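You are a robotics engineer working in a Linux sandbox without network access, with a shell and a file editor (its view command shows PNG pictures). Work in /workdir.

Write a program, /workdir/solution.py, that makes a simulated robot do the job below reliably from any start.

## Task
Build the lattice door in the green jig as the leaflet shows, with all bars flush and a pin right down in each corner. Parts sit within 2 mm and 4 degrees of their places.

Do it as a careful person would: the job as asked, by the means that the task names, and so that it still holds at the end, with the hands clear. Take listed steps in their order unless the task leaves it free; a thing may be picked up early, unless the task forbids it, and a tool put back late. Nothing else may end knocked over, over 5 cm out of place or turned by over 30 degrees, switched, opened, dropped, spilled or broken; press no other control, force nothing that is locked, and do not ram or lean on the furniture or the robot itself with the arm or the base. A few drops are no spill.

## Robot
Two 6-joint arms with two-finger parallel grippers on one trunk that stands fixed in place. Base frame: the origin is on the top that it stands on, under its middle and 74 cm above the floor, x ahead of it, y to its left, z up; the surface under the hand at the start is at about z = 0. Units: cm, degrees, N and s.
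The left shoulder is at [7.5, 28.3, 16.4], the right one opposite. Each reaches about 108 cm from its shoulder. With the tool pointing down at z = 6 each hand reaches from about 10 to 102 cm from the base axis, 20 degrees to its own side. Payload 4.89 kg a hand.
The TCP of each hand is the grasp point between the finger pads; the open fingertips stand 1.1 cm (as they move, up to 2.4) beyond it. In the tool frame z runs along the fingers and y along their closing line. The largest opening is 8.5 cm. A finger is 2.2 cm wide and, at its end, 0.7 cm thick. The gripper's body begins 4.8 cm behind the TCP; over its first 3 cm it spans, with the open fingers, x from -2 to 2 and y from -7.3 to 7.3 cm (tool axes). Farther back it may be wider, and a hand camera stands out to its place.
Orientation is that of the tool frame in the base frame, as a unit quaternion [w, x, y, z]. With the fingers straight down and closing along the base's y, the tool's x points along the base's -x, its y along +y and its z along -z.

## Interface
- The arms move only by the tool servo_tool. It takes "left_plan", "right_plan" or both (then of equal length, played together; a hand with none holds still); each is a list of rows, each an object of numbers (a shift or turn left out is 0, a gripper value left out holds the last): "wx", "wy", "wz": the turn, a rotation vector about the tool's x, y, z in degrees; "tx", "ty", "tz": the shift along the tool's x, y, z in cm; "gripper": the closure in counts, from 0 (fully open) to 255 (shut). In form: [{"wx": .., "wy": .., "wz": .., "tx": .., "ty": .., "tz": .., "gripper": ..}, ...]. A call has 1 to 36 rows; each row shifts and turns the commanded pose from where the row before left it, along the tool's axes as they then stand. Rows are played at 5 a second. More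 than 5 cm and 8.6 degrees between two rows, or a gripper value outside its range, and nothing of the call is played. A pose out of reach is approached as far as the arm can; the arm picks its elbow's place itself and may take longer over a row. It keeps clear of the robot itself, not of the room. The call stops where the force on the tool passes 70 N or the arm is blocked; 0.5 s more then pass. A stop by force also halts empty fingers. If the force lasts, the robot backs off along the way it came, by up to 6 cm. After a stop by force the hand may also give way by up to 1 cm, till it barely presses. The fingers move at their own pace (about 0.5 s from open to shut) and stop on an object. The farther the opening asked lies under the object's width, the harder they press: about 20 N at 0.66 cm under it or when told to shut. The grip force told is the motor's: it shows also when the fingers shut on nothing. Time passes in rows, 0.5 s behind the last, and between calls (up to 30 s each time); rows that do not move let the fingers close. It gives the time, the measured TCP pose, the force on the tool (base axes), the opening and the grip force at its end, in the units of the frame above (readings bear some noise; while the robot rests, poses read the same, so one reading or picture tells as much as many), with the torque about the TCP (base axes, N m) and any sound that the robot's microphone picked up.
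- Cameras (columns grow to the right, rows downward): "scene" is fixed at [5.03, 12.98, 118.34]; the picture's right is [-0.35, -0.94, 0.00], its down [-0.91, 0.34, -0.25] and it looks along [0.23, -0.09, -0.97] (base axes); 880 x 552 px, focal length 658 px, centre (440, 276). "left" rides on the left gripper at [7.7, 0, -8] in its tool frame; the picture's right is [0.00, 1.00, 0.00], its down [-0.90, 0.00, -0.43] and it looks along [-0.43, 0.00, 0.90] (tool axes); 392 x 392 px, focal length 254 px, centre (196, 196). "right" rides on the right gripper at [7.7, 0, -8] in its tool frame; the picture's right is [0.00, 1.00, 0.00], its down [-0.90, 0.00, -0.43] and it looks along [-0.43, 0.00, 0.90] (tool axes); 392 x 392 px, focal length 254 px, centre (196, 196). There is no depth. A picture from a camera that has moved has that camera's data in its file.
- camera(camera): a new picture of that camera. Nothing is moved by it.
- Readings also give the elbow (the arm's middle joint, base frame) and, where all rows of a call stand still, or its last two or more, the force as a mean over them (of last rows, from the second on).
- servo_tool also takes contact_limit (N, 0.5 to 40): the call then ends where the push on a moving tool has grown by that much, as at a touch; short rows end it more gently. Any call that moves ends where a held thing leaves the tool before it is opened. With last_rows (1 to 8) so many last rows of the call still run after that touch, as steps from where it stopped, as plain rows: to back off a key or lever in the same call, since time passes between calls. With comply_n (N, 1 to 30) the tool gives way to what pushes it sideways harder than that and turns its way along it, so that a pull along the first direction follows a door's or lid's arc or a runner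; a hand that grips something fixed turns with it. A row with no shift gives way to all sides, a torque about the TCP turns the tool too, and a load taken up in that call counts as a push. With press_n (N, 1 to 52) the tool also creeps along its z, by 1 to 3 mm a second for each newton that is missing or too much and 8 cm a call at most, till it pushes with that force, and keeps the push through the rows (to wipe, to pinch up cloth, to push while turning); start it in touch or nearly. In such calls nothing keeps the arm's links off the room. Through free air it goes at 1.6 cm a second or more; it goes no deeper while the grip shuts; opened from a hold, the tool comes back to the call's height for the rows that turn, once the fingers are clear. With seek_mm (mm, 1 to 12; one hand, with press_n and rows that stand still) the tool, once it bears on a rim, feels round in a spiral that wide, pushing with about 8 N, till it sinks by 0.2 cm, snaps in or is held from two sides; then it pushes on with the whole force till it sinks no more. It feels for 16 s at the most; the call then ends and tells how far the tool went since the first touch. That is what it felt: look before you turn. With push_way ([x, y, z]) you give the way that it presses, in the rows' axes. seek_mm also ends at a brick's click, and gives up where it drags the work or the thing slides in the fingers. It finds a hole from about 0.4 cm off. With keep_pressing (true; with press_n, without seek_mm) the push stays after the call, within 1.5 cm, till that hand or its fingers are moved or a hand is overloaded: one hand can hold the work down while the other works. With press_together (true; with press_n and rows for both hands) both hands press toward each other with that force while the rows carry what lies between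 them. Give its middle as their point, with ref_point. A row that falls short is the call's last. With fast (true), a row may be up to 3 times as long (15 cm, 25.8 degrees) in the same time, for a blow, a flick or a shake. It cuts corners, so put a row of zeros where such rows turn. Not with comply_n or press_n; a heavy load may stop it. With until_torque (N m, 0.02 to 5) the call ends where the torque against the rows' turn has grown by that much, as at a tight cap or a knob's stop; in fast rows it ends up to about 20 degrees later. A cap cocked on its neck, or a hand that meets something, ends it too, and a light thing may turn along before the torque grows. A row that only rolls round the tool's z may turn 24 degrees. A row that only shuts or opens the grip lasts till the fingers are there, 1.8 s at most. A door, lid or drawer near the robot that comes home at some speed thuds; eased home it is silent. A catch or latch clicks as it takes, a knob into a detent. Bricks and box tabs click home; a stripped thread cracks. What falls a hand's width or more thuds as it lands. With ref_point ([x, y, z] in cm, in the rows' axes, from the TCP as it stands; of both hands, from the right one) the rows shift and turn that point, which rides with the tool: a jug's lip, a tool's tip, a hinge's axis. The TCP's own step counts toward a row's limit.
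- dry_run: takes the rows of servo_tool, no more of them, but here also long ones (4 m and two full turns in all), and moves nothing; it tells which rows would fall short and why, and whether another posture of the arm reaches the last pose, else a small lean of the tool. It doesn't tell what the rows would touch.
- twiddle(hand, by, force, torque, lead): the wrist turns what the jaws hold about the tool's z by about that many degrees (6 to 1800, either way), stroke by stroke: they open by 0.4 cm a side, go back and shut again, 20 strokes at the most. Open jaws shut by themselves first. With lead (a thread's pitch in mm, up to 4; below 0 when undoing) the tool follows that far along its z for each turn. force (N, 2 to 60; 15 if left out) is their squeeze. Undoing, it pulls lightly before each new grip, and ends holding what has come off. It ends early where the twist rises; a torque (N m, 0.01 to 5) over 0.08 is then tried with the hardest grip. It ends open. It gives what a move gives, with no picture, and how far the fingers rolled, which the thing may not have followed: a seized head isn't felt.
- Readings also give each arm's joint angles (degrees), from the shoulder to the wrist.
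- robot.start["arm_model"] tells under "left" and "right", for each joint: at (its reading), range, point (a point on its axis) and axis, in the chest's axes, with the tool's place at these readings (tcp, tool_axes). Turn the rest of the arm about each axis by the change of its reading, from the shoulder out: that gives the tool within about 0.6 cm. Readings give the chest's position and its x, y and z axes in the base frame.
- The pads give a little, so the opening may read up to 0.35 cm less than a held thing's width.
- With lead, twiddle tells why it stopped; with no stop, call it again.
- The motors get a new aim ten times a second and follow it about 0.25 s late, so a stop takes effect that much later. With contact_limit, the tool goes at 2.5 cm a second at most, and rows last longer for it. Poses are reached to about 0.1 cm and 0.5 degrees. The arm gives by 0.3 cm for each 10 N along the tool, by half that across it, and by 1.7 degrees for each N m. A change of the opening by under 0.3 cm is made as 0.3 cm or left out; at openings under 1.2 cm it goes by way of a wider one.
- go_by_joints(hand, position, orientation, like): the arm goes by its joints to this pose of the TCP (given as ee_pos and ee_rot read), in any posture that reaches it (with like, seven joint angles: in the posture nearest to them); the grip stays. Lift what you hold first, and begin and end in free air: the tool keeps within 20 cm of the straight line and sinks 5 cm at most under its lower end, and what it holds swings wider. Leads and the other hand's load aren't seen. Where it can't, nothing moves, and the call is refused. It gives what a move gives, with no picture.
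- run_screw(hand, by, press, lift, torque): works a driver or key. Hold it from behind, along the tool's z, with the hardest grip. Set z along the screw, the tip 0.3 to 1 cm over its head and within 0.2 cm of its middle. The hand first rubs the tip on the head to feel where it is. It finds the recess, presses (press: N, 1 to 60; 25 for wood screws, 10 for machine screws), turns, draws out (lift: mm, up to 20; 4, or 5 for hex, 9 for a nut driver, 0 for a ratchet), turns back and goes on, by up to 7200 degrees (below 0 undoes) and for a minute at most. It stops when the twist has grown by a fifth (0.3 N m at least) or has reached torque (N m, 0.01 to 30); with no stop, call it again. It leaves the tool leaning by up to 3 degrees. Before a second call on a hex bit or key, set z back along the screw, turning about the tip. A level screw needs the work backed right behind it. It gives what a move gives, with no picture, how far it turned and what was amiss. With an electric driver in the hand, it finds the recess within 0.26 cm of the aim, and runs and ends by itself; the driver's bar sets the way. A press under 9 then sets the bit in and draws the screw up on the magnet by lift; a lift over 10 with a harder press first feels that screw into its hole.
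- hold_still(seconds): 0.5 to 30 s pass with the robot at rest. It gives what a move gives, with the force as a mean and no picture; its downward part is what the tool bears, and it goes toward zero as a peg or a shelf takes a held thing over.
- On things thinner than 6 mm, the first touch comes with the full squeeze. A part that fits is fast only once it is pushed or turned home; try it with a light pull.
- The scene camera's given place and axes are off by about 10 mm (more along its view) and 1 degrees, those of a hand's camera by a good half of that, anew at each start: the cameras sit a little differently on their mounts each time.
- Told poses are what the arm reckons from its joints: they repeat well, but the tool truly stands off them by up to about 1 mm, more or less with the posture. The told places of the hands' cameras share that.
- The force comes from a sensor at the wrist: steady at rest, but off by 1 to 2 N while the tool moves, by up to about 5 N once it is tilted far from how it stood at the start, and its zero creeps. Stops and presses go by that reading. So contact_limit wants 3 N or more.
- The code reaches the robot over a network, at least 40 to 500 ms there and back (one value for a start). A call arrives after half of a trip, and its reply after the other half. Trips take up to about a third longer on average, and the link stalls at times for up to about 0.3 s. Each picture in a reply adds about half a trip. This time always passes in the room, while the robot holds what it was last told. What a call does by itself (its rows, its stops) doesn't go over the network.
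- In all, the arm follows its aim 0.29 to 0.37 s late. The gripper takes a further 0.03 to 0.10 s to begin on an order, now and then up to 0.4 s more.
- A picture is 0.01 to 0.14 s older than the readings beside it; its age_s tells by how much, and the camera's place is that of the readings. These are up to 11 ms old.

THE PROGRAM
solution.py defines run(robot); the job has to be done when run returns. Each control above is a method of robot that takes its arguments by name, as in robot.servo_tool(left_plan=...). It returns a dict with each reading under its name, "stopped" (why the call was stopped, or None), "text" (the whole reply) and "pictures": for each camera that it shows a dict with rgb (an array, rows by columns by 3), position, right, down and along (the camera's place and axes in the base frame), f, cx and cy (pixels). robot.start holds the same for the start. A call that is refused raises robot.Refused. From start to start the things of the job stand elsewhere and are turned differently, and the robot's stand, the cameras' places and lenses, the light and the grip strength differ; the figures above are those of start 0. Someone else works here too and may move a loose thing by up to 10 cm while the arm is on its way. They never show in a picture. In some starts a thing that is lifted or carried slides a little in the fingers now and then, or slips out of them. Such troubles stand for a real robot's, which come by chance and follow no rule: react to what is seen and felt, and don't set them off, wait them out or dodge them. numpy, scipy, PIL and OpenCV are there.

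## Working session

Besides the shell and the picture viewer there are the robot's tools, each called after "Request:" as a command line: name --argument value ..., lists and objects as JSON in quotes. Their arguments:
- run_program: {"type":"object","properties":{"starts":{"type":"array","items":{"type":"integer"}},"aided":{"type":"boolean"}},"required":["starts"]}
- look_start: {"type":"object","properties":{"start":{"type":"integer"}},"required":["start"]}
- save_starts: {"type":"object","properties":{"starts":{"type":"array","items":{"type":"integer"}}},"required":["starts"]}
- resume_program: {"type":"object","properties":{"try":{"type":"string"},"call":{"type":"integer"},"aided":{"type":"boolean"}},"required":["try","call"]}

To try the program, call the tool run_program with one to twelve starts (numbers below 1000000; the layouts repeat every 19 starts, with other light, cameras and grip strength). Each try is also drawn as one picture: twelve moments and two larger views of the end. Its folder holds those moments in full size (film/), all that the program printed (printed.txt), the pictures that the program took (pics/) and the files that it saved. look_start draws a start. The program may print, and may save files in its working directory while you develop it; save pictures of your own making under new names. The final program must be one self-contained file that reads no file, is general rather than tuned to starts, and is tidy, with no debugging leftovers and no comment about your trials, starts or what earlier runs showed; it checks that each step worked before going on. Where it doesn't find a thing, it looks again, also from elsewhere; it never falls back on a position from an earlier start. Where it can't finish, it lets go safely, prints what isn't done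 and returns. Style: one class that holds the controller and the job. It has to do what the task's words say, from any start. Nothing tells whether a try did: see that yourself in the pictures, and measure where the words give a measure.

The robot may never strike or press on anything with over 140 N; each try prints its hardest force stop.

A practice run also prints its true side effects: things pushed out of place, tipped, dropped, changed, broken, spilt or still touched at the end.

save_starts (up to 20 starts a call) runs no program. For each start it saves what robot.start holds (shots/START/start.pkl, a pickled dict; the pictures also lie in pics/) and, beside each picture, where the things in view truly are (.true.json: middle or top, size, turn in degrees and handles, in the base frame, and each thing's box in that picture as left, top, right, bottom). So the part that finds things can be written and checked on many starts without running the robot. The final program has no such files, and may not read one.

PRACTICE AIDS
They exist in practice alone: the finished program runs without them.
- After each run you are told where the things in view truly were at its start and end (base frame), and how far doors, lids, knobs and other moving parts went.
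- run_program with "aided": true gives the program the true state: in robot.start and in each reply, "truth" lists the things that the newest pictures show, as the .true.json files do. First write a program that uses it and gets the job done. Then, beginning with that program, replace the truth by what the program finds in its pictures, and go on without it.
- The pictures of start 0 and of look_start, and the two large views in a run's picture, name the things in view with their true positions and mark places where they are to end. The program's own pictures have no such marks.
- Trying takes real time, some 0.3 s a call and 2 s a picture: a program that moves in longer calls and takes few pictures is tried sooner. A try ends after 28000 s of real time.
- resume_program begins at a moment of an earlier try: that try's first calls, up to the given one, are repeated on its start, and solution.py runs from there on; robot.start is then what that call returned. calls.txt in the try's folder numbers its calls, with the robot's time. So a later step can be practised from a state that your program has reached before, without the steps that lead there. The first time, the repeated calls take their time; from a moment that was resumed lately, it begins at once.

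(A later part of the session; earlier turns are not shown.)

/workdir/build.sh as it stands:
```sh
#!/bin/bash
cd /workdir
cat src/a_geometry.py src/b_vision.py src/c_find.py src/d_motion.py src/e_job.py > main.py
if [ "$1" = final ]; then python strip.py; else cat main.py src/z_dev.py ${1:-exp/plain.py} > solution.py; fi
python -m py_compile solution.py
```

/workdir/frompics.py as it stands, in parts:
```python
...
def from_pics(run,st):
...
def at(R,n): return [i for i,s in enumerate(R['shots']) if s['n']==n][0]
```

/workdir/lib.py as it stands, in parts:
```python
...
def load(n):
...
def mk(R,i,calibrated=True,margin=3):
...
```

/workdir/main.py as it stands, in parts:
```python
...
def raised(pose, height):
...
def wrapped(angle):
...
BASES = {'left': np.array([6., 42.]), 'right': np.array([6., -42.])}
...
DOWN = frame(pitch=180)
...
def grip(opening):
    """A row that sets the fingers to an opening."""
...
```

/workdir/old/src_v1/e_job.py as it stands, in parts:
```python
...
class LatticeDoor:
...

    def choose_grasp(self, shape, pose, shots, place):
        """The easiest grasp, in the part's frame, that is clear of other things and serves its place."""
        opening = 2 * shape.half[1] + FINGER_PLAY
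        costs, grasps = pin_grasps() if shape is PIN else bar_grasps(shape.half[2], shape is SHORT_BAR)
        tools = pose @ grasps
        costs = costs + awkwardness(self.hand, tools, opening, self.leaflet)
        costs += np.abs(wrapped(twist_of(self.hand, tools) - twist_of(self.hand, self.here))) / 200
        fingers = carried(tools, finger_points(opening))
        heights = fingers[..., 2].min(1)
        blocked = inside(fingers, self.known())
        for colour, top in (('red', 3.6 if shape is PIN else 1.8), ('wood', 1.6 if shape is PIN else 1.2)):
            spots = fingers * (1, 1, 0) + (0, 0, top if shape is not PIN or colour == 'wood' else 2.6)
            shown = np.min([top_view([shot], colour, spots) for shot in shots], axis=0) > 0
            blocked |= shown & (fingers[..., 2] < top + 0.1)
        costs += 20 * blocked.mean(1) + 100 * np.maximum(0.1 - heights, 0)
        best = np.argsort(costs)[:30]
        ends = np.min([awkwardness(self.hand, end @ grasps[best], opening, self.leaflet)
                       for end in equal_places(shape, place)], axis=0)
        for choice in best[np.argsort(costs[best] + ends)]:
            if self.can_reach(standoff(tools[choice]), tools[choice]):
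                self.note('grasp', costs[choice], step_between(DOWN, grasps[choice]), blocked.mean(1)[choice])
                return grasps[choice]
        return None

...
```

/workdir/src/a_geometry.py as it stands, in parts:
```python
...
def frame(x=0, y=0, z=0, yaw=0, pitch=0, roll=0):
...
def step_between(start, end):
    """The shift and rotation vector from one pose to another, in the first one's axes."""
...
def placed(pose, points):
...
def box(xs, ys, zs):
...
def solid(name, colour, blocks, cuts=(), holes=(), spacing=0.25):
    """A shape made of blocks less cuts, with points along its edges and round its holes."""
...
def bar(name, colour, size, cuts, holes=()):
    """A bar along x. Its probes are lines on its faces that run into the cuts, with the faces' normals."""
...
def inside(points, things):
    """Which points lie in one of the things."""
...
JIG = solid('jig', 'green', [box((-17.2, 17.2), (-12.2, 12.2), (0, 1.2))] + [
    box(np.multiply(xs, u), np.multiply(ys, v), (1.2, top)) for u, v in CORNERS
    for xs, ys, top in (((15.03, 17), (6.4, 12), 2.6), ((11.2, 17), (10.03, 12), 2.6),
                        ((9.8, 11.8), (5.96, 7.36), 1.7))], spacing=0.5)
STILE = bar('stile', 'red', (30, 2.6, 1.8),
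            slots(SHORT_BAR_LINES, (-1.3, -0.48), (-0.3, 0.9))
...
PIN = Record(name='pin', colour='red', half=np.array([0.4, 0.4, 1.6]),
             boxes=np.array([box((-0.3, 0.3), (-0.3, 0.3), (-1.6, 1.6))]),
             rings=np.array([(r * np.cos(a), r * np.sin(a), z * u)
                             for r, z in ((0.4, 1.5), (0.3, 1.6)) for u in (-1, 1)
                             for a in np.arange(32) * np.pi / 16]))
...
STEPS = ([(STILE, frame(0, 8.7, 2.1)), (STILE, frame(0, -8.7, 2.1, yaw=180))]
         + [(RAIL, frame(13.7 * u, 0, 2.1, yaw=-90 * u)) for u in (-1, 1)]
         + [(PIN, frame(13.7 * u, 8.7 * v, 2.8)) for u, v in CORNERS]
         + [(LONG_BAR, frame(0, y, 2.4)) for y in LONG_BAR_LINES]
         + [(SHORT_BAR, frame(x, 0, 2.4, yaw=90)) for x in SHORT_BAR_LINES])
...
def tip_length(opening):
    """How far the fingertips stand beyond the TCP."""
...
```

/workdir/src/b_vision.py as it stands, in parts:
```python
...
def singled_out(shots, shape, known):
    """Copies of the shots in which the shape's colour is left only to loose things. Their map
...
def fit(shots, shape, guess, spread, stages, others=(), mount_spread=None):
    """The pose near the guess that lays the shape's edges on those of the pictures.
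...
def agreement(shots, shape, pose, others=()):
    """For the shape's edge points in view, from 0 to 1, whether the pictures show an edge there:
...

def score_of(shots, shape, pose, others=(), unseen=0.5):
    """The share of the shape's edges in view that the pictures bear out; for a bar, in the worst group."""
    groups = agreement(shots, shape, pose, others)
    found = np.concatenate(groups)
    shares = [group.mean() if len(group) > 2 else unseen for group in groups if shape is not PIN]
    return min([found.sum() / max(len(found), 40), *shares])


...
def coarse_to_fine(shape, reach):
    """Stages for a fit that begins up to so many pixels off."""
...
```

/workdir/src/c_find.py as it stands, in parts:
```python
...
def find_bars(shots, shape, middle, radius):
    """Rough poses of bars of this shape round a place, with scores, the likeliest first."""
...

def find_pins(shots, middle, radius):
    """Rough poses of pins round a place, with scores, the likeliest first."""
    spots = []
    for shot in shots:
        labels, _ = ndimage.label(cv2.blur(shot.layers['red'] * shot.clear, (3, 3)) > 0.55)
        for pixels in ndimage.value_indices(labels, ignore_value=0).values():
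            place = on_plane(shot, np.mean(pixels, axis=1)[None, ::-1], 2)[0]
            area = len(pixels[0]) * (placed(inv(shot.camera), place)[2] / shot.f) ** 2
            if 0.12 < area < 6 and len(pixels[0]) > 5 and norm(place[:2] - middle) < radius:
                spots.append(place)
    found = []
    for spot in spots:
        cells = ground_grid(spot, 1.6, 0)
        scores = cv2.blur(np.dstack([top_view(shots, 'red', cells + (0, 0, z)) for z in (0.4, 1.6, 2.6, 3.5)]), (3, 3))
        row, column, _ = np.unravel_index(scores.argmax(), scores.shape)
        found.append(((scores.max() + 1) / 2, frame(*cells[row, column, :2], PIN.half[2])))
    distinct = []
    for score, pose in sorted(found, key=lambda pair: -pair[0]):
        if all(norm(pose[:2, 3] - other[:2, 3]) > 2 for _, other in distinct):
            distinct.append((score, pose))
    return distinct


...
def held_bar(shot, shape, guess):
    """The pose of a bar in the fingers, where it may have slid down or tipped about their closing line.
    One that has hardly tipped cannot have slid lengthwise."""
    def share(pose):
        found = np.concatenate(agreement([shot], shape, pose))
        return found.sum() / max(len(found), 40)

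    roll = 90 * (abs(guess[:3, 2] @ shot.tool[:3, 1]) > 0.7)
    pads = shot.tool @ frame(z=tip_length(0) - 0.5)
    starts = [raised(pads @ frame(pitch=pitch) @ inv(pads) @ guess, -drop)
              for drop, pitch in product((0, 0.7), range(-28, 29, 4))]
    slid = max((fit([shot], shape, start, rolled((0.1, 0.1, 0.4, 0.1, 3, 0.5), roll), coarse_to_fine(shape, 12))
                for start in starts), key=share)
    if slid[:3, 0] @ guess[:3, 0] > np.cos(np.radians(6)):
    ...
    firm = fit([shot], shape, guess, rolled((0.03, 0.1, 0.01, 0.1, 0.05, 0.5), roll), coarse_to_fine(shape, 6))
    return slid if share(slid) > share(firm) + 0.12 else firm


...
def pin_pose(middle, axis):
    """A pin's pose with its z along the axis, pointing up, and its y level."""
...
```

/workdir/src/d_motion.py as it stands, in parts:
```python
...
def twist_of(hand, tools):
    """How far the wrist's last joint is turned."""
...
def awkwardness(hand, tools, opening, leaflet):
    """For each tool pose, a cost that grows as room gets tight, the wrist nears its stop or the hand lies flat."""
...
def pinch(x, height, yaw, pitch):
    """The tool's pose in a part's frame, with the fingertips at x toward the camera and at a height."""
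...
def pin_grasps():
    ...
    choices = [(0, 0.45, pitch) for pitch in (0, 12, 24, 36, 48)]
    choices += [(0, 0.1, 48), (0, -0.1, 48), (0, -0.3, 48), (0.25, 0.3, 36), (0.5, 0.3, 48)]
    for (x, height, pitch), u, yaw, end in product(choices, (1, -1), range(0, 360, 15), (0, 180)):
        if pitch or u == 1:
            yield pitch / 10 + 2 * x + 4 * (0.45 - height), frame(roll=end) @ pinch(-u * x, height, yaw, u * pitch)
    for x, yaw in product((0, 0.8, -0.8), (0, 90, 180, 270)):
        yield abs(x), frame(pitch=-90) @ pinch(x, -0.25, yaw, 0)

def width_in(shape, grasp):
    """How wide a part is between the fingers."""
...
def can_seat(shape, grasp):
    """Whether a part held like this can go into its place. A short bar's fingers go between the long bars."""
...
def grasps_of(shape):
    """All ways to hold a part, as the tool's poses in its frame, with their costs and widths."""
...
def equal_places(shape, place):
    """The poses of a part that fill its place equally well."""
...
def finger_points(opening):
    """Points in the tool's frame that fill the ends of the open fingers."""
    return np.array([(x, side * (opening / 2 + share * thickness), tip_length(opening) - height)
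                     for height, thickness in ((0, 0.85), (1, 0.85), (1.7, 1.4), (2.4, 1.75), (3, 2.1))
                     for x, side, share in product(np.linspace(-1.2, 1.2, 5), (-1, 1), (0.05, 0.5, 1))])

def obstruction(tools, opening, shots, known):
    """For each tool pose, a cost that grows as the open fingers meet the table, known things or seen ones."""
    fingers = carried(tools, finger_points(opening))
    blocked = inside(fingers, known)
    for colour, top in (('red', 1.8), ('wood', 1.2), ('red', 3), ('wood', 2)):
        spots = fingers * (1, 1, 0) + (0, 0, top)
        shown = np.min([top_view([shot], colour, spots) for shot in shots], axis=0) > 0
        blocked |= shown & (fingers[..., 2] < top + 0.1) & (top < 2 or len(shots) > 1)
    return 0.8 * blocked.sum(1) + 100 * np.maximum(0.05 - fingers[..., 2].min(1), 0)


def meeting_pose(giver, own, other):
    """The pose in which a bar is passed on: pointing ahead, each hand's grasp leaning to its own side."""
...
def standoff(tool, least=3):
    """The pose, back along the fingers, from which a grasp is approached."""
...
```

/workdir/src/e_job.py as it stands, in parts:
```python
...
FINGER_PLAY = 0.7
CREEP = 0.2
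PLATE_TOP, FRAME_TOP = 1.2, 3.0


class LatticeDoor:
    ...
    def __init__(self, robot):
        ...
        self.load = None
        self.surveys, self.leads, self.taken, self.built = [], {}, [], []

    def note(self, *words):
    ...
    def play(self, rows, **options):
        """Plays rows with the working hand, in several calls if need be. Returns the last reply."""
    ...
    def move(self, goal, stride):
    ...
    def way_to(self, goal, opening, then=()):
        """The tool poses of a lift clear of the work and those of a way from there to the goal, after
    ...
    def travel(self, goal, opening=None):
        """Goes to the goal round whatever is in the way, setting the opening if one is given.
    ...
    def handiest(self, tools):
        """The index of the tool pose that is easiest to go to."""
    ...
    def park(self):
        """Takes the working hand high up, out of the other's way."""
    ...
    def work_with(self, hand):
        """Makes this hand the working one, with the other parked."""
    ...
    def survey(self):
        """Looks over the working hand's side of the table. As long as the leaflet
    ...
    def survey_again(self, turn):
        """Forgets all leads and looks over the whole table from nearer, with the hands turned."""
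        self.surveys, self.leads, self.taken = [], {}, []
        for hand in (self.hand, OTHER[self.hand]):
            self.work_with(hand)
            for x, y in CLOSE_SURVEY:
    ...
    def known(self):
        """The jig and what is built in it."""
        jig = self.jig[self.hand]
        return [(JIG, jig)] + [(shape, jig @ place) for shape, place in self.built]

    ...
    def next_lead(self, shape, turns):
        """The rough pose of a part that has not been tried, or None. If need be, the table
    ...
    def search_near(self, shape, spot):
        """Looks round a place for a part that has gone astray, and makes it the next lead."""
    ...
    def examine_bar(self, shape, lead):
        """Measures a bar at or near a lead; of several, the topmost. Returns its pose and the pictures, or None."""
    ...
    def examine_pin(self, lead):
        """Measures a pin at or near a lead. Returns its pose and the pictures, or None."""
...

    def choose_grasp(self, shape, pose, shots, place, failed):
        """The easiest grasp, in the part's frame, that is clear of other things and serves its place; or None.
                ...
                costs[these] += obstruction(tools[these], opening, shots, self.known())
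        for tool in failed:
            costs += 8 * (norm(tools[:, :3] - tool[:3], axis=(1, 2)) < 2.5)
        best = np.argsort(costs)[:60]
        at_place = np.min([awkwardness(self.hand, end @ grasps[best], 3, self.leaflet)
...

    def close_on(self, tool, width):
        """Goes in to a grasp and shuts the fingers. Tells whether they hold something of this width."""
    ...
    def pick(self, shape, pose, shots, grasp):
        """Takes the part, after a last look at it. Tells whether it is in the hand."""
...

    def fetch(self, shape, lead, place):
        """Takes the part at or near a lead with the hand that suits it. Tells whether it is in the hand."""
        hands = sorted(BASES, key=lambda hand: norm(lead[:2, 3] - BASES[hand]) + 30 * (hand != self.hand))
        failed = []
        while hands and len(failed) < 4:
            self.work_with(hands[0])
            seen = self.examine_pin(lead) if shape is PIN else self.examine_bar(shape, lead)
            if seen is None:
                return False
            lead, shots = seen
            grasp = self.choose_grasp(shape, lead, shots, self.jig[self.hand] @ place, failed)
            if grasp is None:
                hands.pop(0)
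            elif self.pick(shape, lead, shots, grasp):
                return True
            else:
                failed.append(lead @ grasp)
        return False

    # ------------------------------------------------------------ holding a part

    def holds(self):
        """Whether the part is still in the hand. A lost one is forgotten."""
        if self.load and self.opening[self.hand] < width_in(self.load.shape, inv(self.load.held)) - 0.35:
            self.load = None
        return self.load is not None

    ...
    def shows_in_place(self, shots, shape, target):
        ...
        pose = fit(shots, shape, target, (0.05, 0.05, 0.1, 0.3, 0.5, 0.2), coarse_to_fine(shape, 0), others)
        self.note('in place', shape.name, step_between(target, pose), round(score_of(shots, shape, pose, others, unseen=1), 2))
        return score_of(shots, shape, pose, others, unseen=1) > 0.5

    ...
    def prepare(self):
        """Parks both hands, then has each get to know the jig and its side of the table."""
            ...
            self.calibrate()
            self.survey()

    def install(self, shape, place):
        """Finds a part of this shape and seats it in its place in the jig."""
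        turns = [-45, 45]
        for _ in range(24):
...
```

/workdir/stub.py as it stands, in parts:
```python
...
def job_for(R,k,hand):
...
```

```bash
cd /workdir && python - <<'EOF'
def sub(p,*pairs):
    s=open(p).read()
    for a,b in pairs:
        assert s.count(a)==1,(p,a,s.count(a))
        s=s.replace(a,b)
    open(p,'w').write(s)
sub('src/a_geometry.py',("STILE = bar('stile'","HOLDER = solid('pin holder', 'wood', [box((-7.7, 7.7), (-1.8, 1.8), (-0.8, 0.8))])\nSTILE = bar('stile'"))
sub('src/b_vision.py',
('''def score_of(shots, shape, pose, others=(), unseen=0.5):
    """The share of the shape's edges in view that the pictures bear out; for a bar, in the worst group."""
    groups = agreement(shots, shape, pose, others)
    found = np.concatenate(groups)
    shares = [group.mean() if len(group) > 2 else unseen for group in groups if shape is not PIN]
    return min([found.sum() / max(len(found), 40), *shares])
''','''def share_seen(shots, shape, pose, others=()):
    """The share of the shape's edges in view that the pictures bear out."""
    found = np.concatenate(agreement(shots, shape, pose, others))
    return found.sum() / max(len(found), 40)


def score_of(shots, shape, pose, others=(), unseen=0.5):
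    """That share, but for a bar no more than the share in the worst group of edges."""
    groups = [] if shape is PIN else agreement(shots, shape, pose, others)
    shares = [group.mean() if len(group) > 2 else unseen for group in groups]
    return min([share_seen(shots, shape, pose, others), *shares])
'''))
sub('src/c_find.py',
('''    def share(pose):
        found = np.concatenate(agreement([shot], shape, pose))
        return found.sum() / max(len(found), 40)

''',''),
("for start in starts), key=share)","for start in starts), key=lambda pose: share_seen([shot], shape, pose))"),
("return slid if share(slid) > share(firm) + 0.12 else firm","return slid if share_seen([shot], shape, slid) > share_seen([shot], shape, firm) + 0.12 else firm"),
('''def find_pins(shots''','''def find_holders(shots, known):
    """The wooden blocks that pins stand in, with their poses."""
    shots = singled_out(shots, HOLDER, known)
    return [(HOLDER, fit(shots, HOLDER, rough, (1, 1, 0.003, 0.03, 0.03, 2), coarse_to_fine(HOLDER, 6)))
            for score, rough in find_bars(shots, HOLDER, (35, 0), 68) if score > 0.65]


def find_pins(shots'''))
sub('src/d_motion.py',
('''    choices += [(0, 0.1, 48), (0, -0.1, 48), (0, -0.3, 48), (0.25, 0.3, 36), (0.5, 0.3, 48)]
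''','''    choices += [(0, height, 48) for height in (0.8, 0.1, -0.1, -0.3)]
    choices += [(0, 0.8, 36), (0.25, 0.3, 36), (0.5, 0.3, 48)]
'''),
('''            yield pitch / 10 + 2 * x + 4 * (0.45 - height), frame(roll=end) @ pinch(-u * x, height, yaw, u * pitch)
''','''            cost = pitch / 10 + 2 * x + max(4 * (0.45 - height), 10 * (height - 0.45))
            yield cost, frame(roll=end) @ pinch(-u * x, height, yaw, u * pitch)
'''),
('''    blocked = inside(fingers, known)
''','''    blocked = inside(fingers, known)
    surely = blocked.any(1)
'''),
("return 0.8 * blocked.sum(1) + 100","return 12 * surely + 0.8 * blocked.sum(1) + 100"),
('''def meeting_pose(''','''def likeness(tools, tool):
    """For each tool pose, from 0 to 1, how nearly the fingers stand as they do at another, either way round."""
    gaps = [norm(tools[:, :3] - (tool @ frame(yaw=turn))[:3], axis=(1, 2)) for turn in (0, 180)]
    return 1 / (1 + np.min(gaps, axis=0) ** 2)


def meeting_pose('''))
sub('src/e_job.py',
("        self.surveys, self.leads, self.taken, self.built = [], {}, [], []\n","        self.surveys, self.leads, self.taken = [], {}, []\n        self.holders, self.built, self.failed_grasps = [], [], []\n"),
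('''        """The jig and what is built in it."""
        jig = self.jig[self.hand]
        return [(JIG, jig)] + [''','''        """The jig, the pins' holder, and what is built."""
        jig = self.jig[self.hand]
        return [(JIG, jig), *self.holders] + ['''),
("def choose_grasp(self, shape, pose, shots, place, failed):","def choose_grasp(self, shape, pose, shots, place):"),
('''        for tool in failed:
            costs += 8 * (norm(tools[:, :3] - tool[:3], axis=(1, 2)) < 2.5)
''','''        costs += 10 * sum(likeness(tools, tool) for tool in self.failed_grasps)
'''),
('''        failed = []
        while hands and len(failed) < 4:
''','''        most = len(self.failed_grasps) + 4
        while hands and len(self.failed_grasps) < most:
'''),
("self.jig[self.hand] @ place, failed)","self.jig[self.hand] @ place)"),
("failed.append(lead @ grasp)","self.failed_grasps.append(lead @ grasp)"),
('''round(score_of(shots, shape, pose, others, unseen=1), 2))
        return score_of(shots, shape, pose, others, unseen=1) > 0.5''','''round(share_seen(shots, shape, pose, others), 2))
        return share_seen(shots, shape, pose, others) > 0.55'''),
('''            self.survey()

''','''            self.survey()
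        self.holders = find_holders(self.surveys, self.known())
        self.note('holders', [step_between(np.eye(4), pose) for _, pose in self.holders])

'''))
EOF
./build.sh && cat > i4.py <<'EOF'
exec(open('stub.py').read()); exec(open('frompics.py').read().split('\n',1)[1])
from multiprocessing import Pool
R=from_pics(25,35); H=frame(24,-31,0.8,90)
def true_fingers(op):
    return np.array([(x,s*(op/2+q*t),tip_length(op)-h) for h in np.arange(0,3.1,.25) for t in [np.interp(h,(0,1,1.7,2.4,3),(.72,.8,1.2,1.6,2))] for x in np.linspace(-1.1,1.1,9) for s in(-1,1) for q in (0,.33,.66,1)])
sh=mk(R,at(R,426)); sh.layers['red']*=0; sh.layers['wood']*=0
def case(k):
    rng=np.random.default_rng(k); kind=k%3
    while True:
        if kind==0: pose=pin_pose((24+rng.uniform(-5,5),-31+rng.uniform(-11,11),0.4),(np.cos(a:=rng.uniform(0,6.3)),np.sin(a),1e-4))
        elif kind==1: pose=frame(24+rng.uniform(-3.5,3.5),-31+rng.uniform(-9.5,9.5),1.6)
        else:
            tilt=rng.uniform(25,58); s=rng.choice((-1,1)); t=np.radians(tilt); ax=np.array([-s*np.sin(t),0,np.cos(t)])
            z=1.55*np.cos(t)+0.38*np.sin(t); n=np.array([s*np.cos(t),0,np.sin(t)]); e=np.array([24+s*1.8,-31+rng.uniform(-7.5,7.5),1.6])+0.41*n
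            pose=pin_pose(e+ax*(z-e[2])/ax[2],ax)
        pts=placed(pose,[(r*np.cos(a),r*np.sin(a),z) for r in(0,.39) for a in np.arange(8)*np.pi/4 for z in np.linspace(-1.6,1.6,17)])
        if not inside(pts,[(HOLDER,H)]).any(): break
    if k==2: pose=pin_pose((21.3,-23.93,1.26),(0.72,0,0.692))
    if k==0: pose=pin_pose((20.81,-23.0,.4),(-.995,-.099,1e-4))
    for hand in('right','left'):
        j,st=job_for(R,4,hand); j.note=lambda *a:None; j.holders=[(HOLDER,H@frame(*rng.normal(0,.06,2)))]
        g=j.choose_grasp(PIN,pose,[sh,sh],j.jig[hand]@STEPS[4][1])
        if g is not None: break
    if g is None: return k,kind,None,pose[:3,3]
    op=width_in(PIN,g)+FINGER_PLAY
    hit=any(inside(placed(pose@g@frame(z=-b),true_fingers(op)),[(HOLDER,H),(JIG,j.jig[hand])]).any() for b in (0,1,2))
    return k,kind,(hand,bool(hit),bool(can_seat(PIN,g)),placed(g,(0,0,2.38)).round(2).tolist()),pose[:3,3].round(1),pose[:3,2].round(2)
if __name__=='__main__':
    t=time.time(); res=Pool(2).map(case,range(120)); print(time.time()-t)
    print(res[0],res[2],sep='\n')
    for kind in range(3):
        r=[x for x in res if x[1]==kind]; ok=[x for x in r if x[2]]
        print(kind,'n',len(r),'none',len(r)-len(ok),'hit',sum(x[2][1] for x in ok),'seatable',sum(x[2][2] for x in ok),'left',sum(x[2][0]=='left' for x in ok))
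        for x in r:
            if not x[2] or x[2][1]: print('   ',x)
EOF
python i4.py
```

```text
34.103893995285034
(0, 0, ('right', False, False, [0.25, -0.8, -0.0]), array([ 20.8, -23. ,   0.4]), array([-1. , -0.1,  0. ]))
(2, 2, ('right', True, True, [-0.24, 0.06, 0.3]), array([ 21.3, -23.9,   1.3]), array([0.72, 0.  , 0.69]))
0 n 40 none 0 hit 10 seatable 30 left 3
    (15, 0, ('right', True, True, [-0.5, 0.0, 0.3]), array([ 19.4, -29.4,   0.4]), array([0.6, 0.8, 0. ]))
    (21, 0, ('right', True, True, [-0.5, -0.0, -0.3]), array([ 26.8, -28.7,   0.4]), array([-0.24, -0.97,  0.  ]))
    (30, 0, ('right', True, True, [-0.5, -0.0, -0.3]), array([ 22.3, -39.6,   0.4]), array([-0.81,  0.59,  0.  ]))
    (33, 0, ('right', True, True, [-0.5, 0.0, 0.3]), array([ 20.1, -34.5,   0.4]), array([1. , 0.1, 0. ]))
    (36, 0, ('right', True, True, [-0.5, -0.0, -0.3]), array([ 20.4, -34.8,   0.4]), array([-0.84,  0.54,  0.  ]))
    (39, 0, ('right', True, True, [-0.5, 0.0, 0.3]), array([ 20.5, -37. ,   0.4]), array([ 0.94, -0.35,  0.  ]))
    (54, 0, ('right', True, True, [-0.5, -0.0, -0.3]), array([ 24.8, -40.1,   0.4]), array([-0.96,  0.27,  0.  ]))
    (87, 0, ('right', True, False, [0.25, 0.0, 0.8]), array([ 22. , -21.6,   0.4]), array([1.  , 0.02, 0.  ]))
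    (111, 0, ('right', True, True, [-0.5, -0.0, -0.3]), array([ 20.5, -38.3,   0.4]), array([-1.  , -0.05,  0.  ]))
    (114, 0, ('right', True, True, [-0.5, 0.0, 0.3]), array([ 20.1, -38.5,   0.4]), array([1.  , 0.06, 0.  ]))
1 n 40 none 0 hit 0 seatable 40 left 0
2 n 40 none 0 hit 6 seatable 33 left 0
    (2, 2, ('right', True, True, [-0.24, 0.06, 0.3]), array([ 21.3, -23.9,   1.3]), array([0.72, 0.  , 0.69]))
    (5, 2, ('right', True, True, [0.0, 0.0, 0.45]), array([ 21.1, -30.8,   1.3]), array([0.78, 0.  , 0.62]))
    (17, 2, ('right', True, True, [-0.25, 0.0, 0.3]), array([ 21. , -30.1,   1.2]), array([0.8, 0. , 0.6]))
    (80, 2, ('right', True, True, [0.0, 0.0, 0.45]), array([ 21.2, -38. ,   1.3]), array([0.76, 0.  , 0.65]))
    (95, 2, ('right', True, True, [0.0, 0.0, 0.45]), array([ 21.4, -35.1,   1.4]), array([0.68, 0.  , 0.73]))
    (104, 2, ('right', True, True, [0.0, 0.0, 0.45]), array([ 21.1, -35.3,   1.2]), array([0.8 , 0.  , 0.61]))
```

```bash
cd /workdir && python - <<'EOF'
def sub(p,*pairs):
    s=open(p).read()
    for a,b in pairs:
        assert s.count(a)==1,(p,a,s.count(a))
        s=s.replace(a,b)
    open(p,'w').write(s)
sub('src/d_motion.py',
('''    return np.array([(x, side * (opening / 2 + share * thickness), tip_length(opening) - height)
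                     for height, thickness in ((0, 0.85), (1, 0.85), (1.7, 1.4), (2.4, 1.75), (3, 2.1))
''','''    heights = np.linspace(0, 3, 13)
    return np.array([(x, side * (opening / 2 + share * thickness), tip_length(opening) - height)
                     for height, thickness in zip(heights, np.interp(heights, (1, 1.7, 3), (0.85, 1.4, 2.1)))
'''),
("12 * surely + 0.8 * blocked.sum(1)","12 * surely + 120 * blocked.mean(1)"))
EOF
./build.sh && python i4.py
```

```text
53.592615604400635
(0, 0, ('right', False, False, [0.25, -0.8, -0.0]), array([ 20.8, -23. ,   0.4]), array([-1. , -0.1,  0. ]))
(2, 2, ('right', True, True, [-0.24, 0.06, 0.3]), array([ 21.3, -23.9,   1.3]), array([0.72, 0.  , 0.69]))
0 n 40 none 0 hit 9 seatable 30 left 3
    (15, 0, ('right', True, True, [-0.5, 0.0, 0.3]), array([ 19.4, -29.4,   0.4]), array([0.6, 0.8, 0. ]))
    (21, 0, ('right', True, True, [-0.5, -0.0, -0.3]), array([ 26.8, -28.7,   0.4]), array([-0.24, -0.97,  0.  ]))
    (30, 0, ('right', True, True, [-0.5, -0.0, -0.3]), array([ 22.3, -39.6,   0.4]), array([-0.81,  0.59,  0.  ]))
    (33, 0, ('right', True, True, [-0.5, 0.0, 0.3]), array([ 20.1, -34.5,   0.4]), array([1. , 0.1, 0. ]))
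    (36, 0, ('right', True, True, [-0.5, -0.0, -0.3]), array([ 20.4, -34.8,   0.4]), array([-0.84,  0.54,  0.  ]))
    (39, 0, ('right', True, True, [-0.5, 0.0, 0.3]), array([ 20.5, -37. ,   0.4]), array([ 0.94, -0.35,  0.  ]))
    (54, 0, ('right', True, True, [-0.5, -0.0, -0.3]), array([ 24.8, -40.1,   0.4]), array([-0.96,  0.27,  0.  ]))
    (111, 0, ('right', True, True, [-0.5, -0.0, -0.3]), array([ 20.5, -38.3,   0.4]), array([-1.  , -0.05,  0.  ]))
    (114, 0, ('right', True, True, [-0.5, 0.0, 0.3]), array([ 20.1, -38.5,   0.4]), array([1.  , 0.06, 0.  ]))
1 n 40 none 0 hit 0 seatable 40 left 0
2 n 40 none 0 hit 5 seatable 33 left 0
    (2, 2, ('right', True, True, [-0.24, 0.06, 0.3]), array([ 21.3, -23.9,   1.3]), array([0.72, 0.  , 0.69]))
    (5, 2, ('right', True, True, [0.0, 0.0, 0.45]), array([ 21.1, -30.8,   1.3]), array([0.78, 0.  , 0.62]))
    (80, 2, ('right', True, True, [0.0, 0.0, 0.45]), array([ 21.2, -38. ,   1.3]), array([0.76, 0.  , 0.65]))
    (95, 2, ('right', True, True, [0.0, 0.0, 0.45]), array([ 21.4, -35.1,   1.4]), array([0.68, 0.  , 0.73]))
    (104, 2, ('right', True, True, [0.0, 0.0, 0.45]), array([ 21.1, -35.3,   1.2]), array([0.8 , 0.  , 0.61]))
```

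```bash
cd /workdir && python - <<'EOF'
s=open('src/e_job.py').read()
a=s.index("    def choose_grasp("); b=s.index("    def close_on(")
s=s[:a]+'''    def grasp_costs(self, hand, shape, pose, shots, place):
        """For each way to hold a part, a cost that grows as it is awkward for the hand, meets other things,
        has failed before or does not serve the place. A part that may sit in something has to come straight up."""
        grasps, costs, widths = grasps_of(shape)
        tools = pose @ grasps
        costs += np.abs(wrapped(twist_of(hand, tools) - twist_of(hand, self.tool[hand]))) / 200
        costs += 10 * sum(likeness(tools, tool) for tool in self.failed_grasps)
        for width in np.unique(widths):
            these, opening = widths == width, width + FINGER_PLAY
            costs[these] += np.max([awkwardness(hand, raised(tools[these], height), opening, self.leaflet)
                                    for height in (0, rise_for(pose))], axis=0)
            these &= costs < WORST_GRASP
            if these.any():
                costs[these] += obstruction(tools[these], opening, shots, self.known())
        best, others = np.split(np.argsort(costs), [60])
        at_place = np.min([awkwardness(hand, end @ grasps[best], 3, self.leaflet)
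                           for end in equal_places(shape, self.jig[hand] @ place)], axis=0)
        costs[best] += at_place.clip(0, 12) * [can_seat(shape, grasp) for grasp in grasps[best]]
        costs[others] = np.inf
        return costs

    def choose_grasp(self, shape, pose, costs):
        """The grasp of least cost, in the part's frame, that the working hand can get to; or None."""
        grasps, _, widths = grasps_of(shape)
        tools = pose @ grasps
        for _ in range(10):
            choice = costs.argmin()
            tool = tools[choice]
            if costs[choice] > WORST_GRASP:
                break
            if self.way_to(standoff(tool), widths[choice] + FINGER_PLAY, (tool, raised(tool, rise_for(pose)))):
                self.note('grasp', costs[choice], step_between(DOWN, grasps[choice]))
                return grasps[choice]
            costs += 2 * (norm(tools[:, :3] - tool[:3], axis=(1, 2)) < 1)
            costs[choice] = np.inf
        self.note('no grasp', np.sort(costs)[:4])
        return None

'''+s[b:]
s=s.replace('''        has failed before or does not serve the place. A part that may sit in something has to come straight up."""''','''        has failed before or does not serve the part's place."""''')
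a=s.index("    def fetch("); b=s.index("    # ------------------------------------------------------------ holding a part")
s=s[:a]+'''    def fetch(self, shape, lead, place):
        """Takes the part at or near a lead with the hand that suits it. Tells whether it is in the hand."""
        hands = sorted(BASES, key=lambda hand: norm(lead[:2, 3] - BASES[hand]) + 30 * (hand != self.hand))
        for attempt in range(7):
            self.work_with(hands[0])
            seen = self.examine_pin(lead) if shape is PIN else self.examine_bar(shape, lead)
            grasp = None
            if seen is not None:
                lead, shots = seen
                costs = {hand: self.grasp_costs(hand, shape, lead, shots, place) for hand in hands}
                hands.sort(key=lambda hand: costs[hand].min() + 10 * (hand != self.hand))
                self.note('costs', {hand: round(float(costs[hand].min()), 1) for hand in hands})
                if hands[0] != self.hand:
                    continue
                grasp = self.choose_grasp(shape, lead, costs[self.hand])
            if grasp is None:
                hands.pop(0)
                if not hands or (seen is None and attempt == 0):
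                    break
            elif self.pick(shape, lead, shots, grasp):
                return True
            else:
                self.failed_grasps.append(lead @ grasp)
        return False

'''+s[b:]
s=s.replace("CREEP = 0.2\n","CREEP = 0.2\nWORST_GRASP = 45\n")
open('src/e_job.py','w').write(s)
s=open('src/d_motion.py').read()
s=s.replace('''def likeness(''','''def rise_for(pose):
    """How far a part has to come straight up, since it may sit in something."""
    return 2 * (pose[2, 3] > 1.8)


def likeness(''')
s=s.replace("12 * surely","18 * surely")
open('src/d_motion.py','w').write(s)
s=open('i4.py').read()
a=s.index("    for hand in('right','left'):"); b=s.index("    if g is None: return k")
s=s[:a]+'''    j,st=job_for(R,4,'right'); j.note=lambda *a:None; j.holders=[(HOLDER,H@frame(*rng.normal(0,.06,2)))]
    costs={h:j.grasp_costs(h,PIN,pose,[sh,sh],STEPS[4][1]) for h in BASES}; cs=[round(float(costs[h].min()),1) for h in BASES]
    hand=j.hand=min(BASES,key=lambda h:costs[h].min()+10*(h!='right')); g=j.choose_grasp(PIN,pose,costs[hand])
'''+s[b:]
s=s.replace(".round(2).tolist()),",".round(2).tolist(),cs),")
open('i4.py','w').write(s)
EOF
./build.sh && python i4.py
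```

```text
99.8835506439209
(0, 0, ('right', False, False, [0.25, -0.8, -0.0], [13.9, 18.8]), array([ 20.8, -23. ,   0.4]), array([-1. , -0.1,  0. ]))
(2, 2, ('right', True, True, [-0.24, 0.06, 0.3], [5.3, 5.2]), array([ 21.3, -23.9,   1.3]), array([0.72, 0.  , 0.69]))
0 n 40 none 0 hit 2 seatable 22 left 11
    (15, 0, ('right', True, True, [-0.5, 0.0, 0.3], [25.2, 28.4]), array([ 19.4, -29.4,   0.4]), array([0.6, 0.8, 0. ]))
    (21, 0, ('right', True, True, [-0.5, -0.0, -0.3], [31.2, 35.1]), array([ 26.8, -28.7,   0.4]), array([-0.24, -0.97,  0.  ]))
1 n 40 none 0 hit 0 seatable 40 left 0
2 n 40 none 0 hit 1 seatable 33 left 4
    (2, 2, ('right', True, True, [-0.24, 0.06, 0.3], [5.3, 5.2]), array([ 21.3, -23.9,   1.3]), array([0.72, 0.  , 0.69]))
```

```bash
cd /workdir && cat > i5.py <<'EOF'
exec(open('i4.py').read().split("def case")[0])
pose=pin_pose((21.3,-23.93,1.26),(0.72,0,0.692))
for seed in range(4):
    rng=np.random.default_rng(seed)
    j,st=job_for(R,4,'right'); j.note=lambda *a:None; j.holders=[(HOLDER,H@frame(*rng.normal(0,.06,2)))]
    shots=singled_out([mk(R,at(R,158)),mk(R,at(R,162))],PIN,j.known())
    t=time.time(); c=j.grasp_costs('right',PIN,pose,shots,STEPS[4][1]); dt=time.time()-t
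    G,_,W=grasps_of(PIN)
    for k in np.argsort(c)[:6:2]:
        tool=pose@G[k]; P=placed(inv(H),placed(tool,true_fingers(W[k]+.7))); depth=(HOLDER.half-np.abs(P)).min(1).max()
        print(seed,round(dt,1),round(c[k],1),placed(G[k],(0,0,2.38)).round(2),tool[:3,2].round(2),tool[:3,1].round(2),'depth',round(depth,2))
EOF
python i5.py
```

```text
0 0.9 8.0 [-0.43  0.25  0.3 ] [-0.04 -0.37 -0.93] [-0.35 -0.87  0.36] depth 0.01
0 0.9 8.9 [-0.43  0.25  0.3 ] [-0.04 -0.37 -0.93] [ 0.35  0.87 -0.36] depth 0.01
0 0.9 10.6 [0.  0.  0.8] [ 0.01 -0.19 -0.98] [ 0.18  0.97 -0.19] depth -0.09
1 0.9 8.0 [-0.43  0.25  0.3 ] [-0.04 -0.37 -0.93] [-0.35 -0.87  0.36] depth 0.01
1 0.9 8.9 [-0.43  0.25  0.3 ] [-0.04 -0.37 -0.93] [ 0.35  0.87 -0.36] depth 0.01
1 0.9 10.6 [0.  0.  0.8] [ 0.01 -0.19 -0.98] [ 0.18  0.97 -0.19] depth -0.09
2 0.8 8.0 [-0.43  0.25  0.3 ] [-0.04 -0.37 -0.93] [-0.35 -0.87  0.36] depth 0.01
2 0.8 8.9 [-0.43  0.25  0.3 ] [-0.04 -0.37 -0.93] [ 0.35  0.87 -0.36] depth 0.01
2 0.8 10.6 [0.  0.  0.8] [ 0.01 -0.19 -0.98] [ 0.18  0.97 -0.19] depth -0.09
3 0.7 8.0 [-0.43  0.25  0.3 ] [-0.04 -0.37 -0.93] [-0.35 -0.87  0.36] depth 0.01
3 0.7 8.9 [-0.43  0.25  0.3 ] [-0.04 -0.37 -0.93] [ 0.35  0.87 -0.36] depth 0.01
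3 0.7 10.6 [0.  0.  0.8] [ 0.01 -0.19 -0.98] [ 0.18  0.97 -0.19] depth -0.09
```

```bash
cd /workdir && ls exp; tail -n 40 exp/$(ls -t exp | grep -i drop | head -1) 2>/dev/null
```

```text
_r.py
e1.py
e2.py
mix.py
plain.py
reach.py
resume.py
tilt.py
```

```bash
cd /workdir && cat exp/mix.py exp/resume.py rs.sh; cat > exp/pins.py <<'EOF'

def experiment(job):
    rng = np.random.default_rng(int(abs(job.tool['left'][0, 3]) * 1000))
    job.prepare()
    holder = job.holders[0][1]
    for k in range(3):
        lead = job.next_lead(PIN, [])
        if lead is None or not job.fetch(PIN, lead, STEPS[4][1]): continue
        spot = placed(holder, (rng.uniform(-8, 8), rng.choice((-1, 1)) * rng.uniform(1.2, 2.6), 0))
        end = frame(*spot[:2], rng.uniform(4.3, 5.5))
        tools = np.array([end @ frame(yaw=a, pitch=p, roll=e) @ inv(job.load.held) for a in range(0, 360, 30) for p in (12,) for e in (0, 180)])
        tool = tools[job.handiest(tools)]
        job.travel(raised(tool, 3)); job.move(tool, 2)
        job.load = None; job.play([grip(3), {}, {}, {}]); job.move(raised(job.here, 4), 2)
        print('DROPPED at', spot)
    job.search_near(PIN, holder[:3, 3])
    job.leads, job.taken = {}, []
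    job.surveys = [s for s in job.surveys if s.hand == 'left'] 
    job.work_with('right'); job.survey()
    for shape, place in STEPS[:8]:
        job.install(shape, place)
    job.park()
EOF
./build.sh exp/pins.py
```

```text
def experiment(job):
    special = min(norm(np.array(job.robot.start['left_ee_pos']) - p) for p in ([52.18, 33.44, 33.94], [54.08, 26.76, 25.45])) < 0.3
    job.prepare()
    job.snapshot('prepared')
    for n, (shape, place) in enumerate(STEPS):
        if special and n in (0, 2, 8, 11):
            print('== EXPERIMENT roll', shape.name)
            if job.fetch(shape, job.next_lead(shape), place):
                job.hand_over()
                job.snapshot('handed')
                if job.holds():
                    job.set_down()
                job.search_near(shape, job.here[:3, 3])
        job.install(shape, place)
        job.snapshot('done ' + shape.name)
    job.look(job.jig[job.hand][:3, 3], 30, 0, 10)
    job.travel(PARKING[job.hand], WIDE_OPEN)
    print('ALL DONE')

def experiment(job):
    job.restore(STATE)
    job.built = list(STEPS[:len(job.built)])
    for shape, place in STEPS[len(job.built):]:
        job.install(shape, place)
    job.inspect()
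    job.park()
    print('The door is built.')
#!/bin/bash
# rs.sh RUN_DIR CALL
(echo "STATE = '/workdir/runs/$1/state_$2.pkl'"; cat /workdir/exp/${3:-resume}.py) > /workdir/exp/_r.py; /workdir/build.sh exp/_r.py
```

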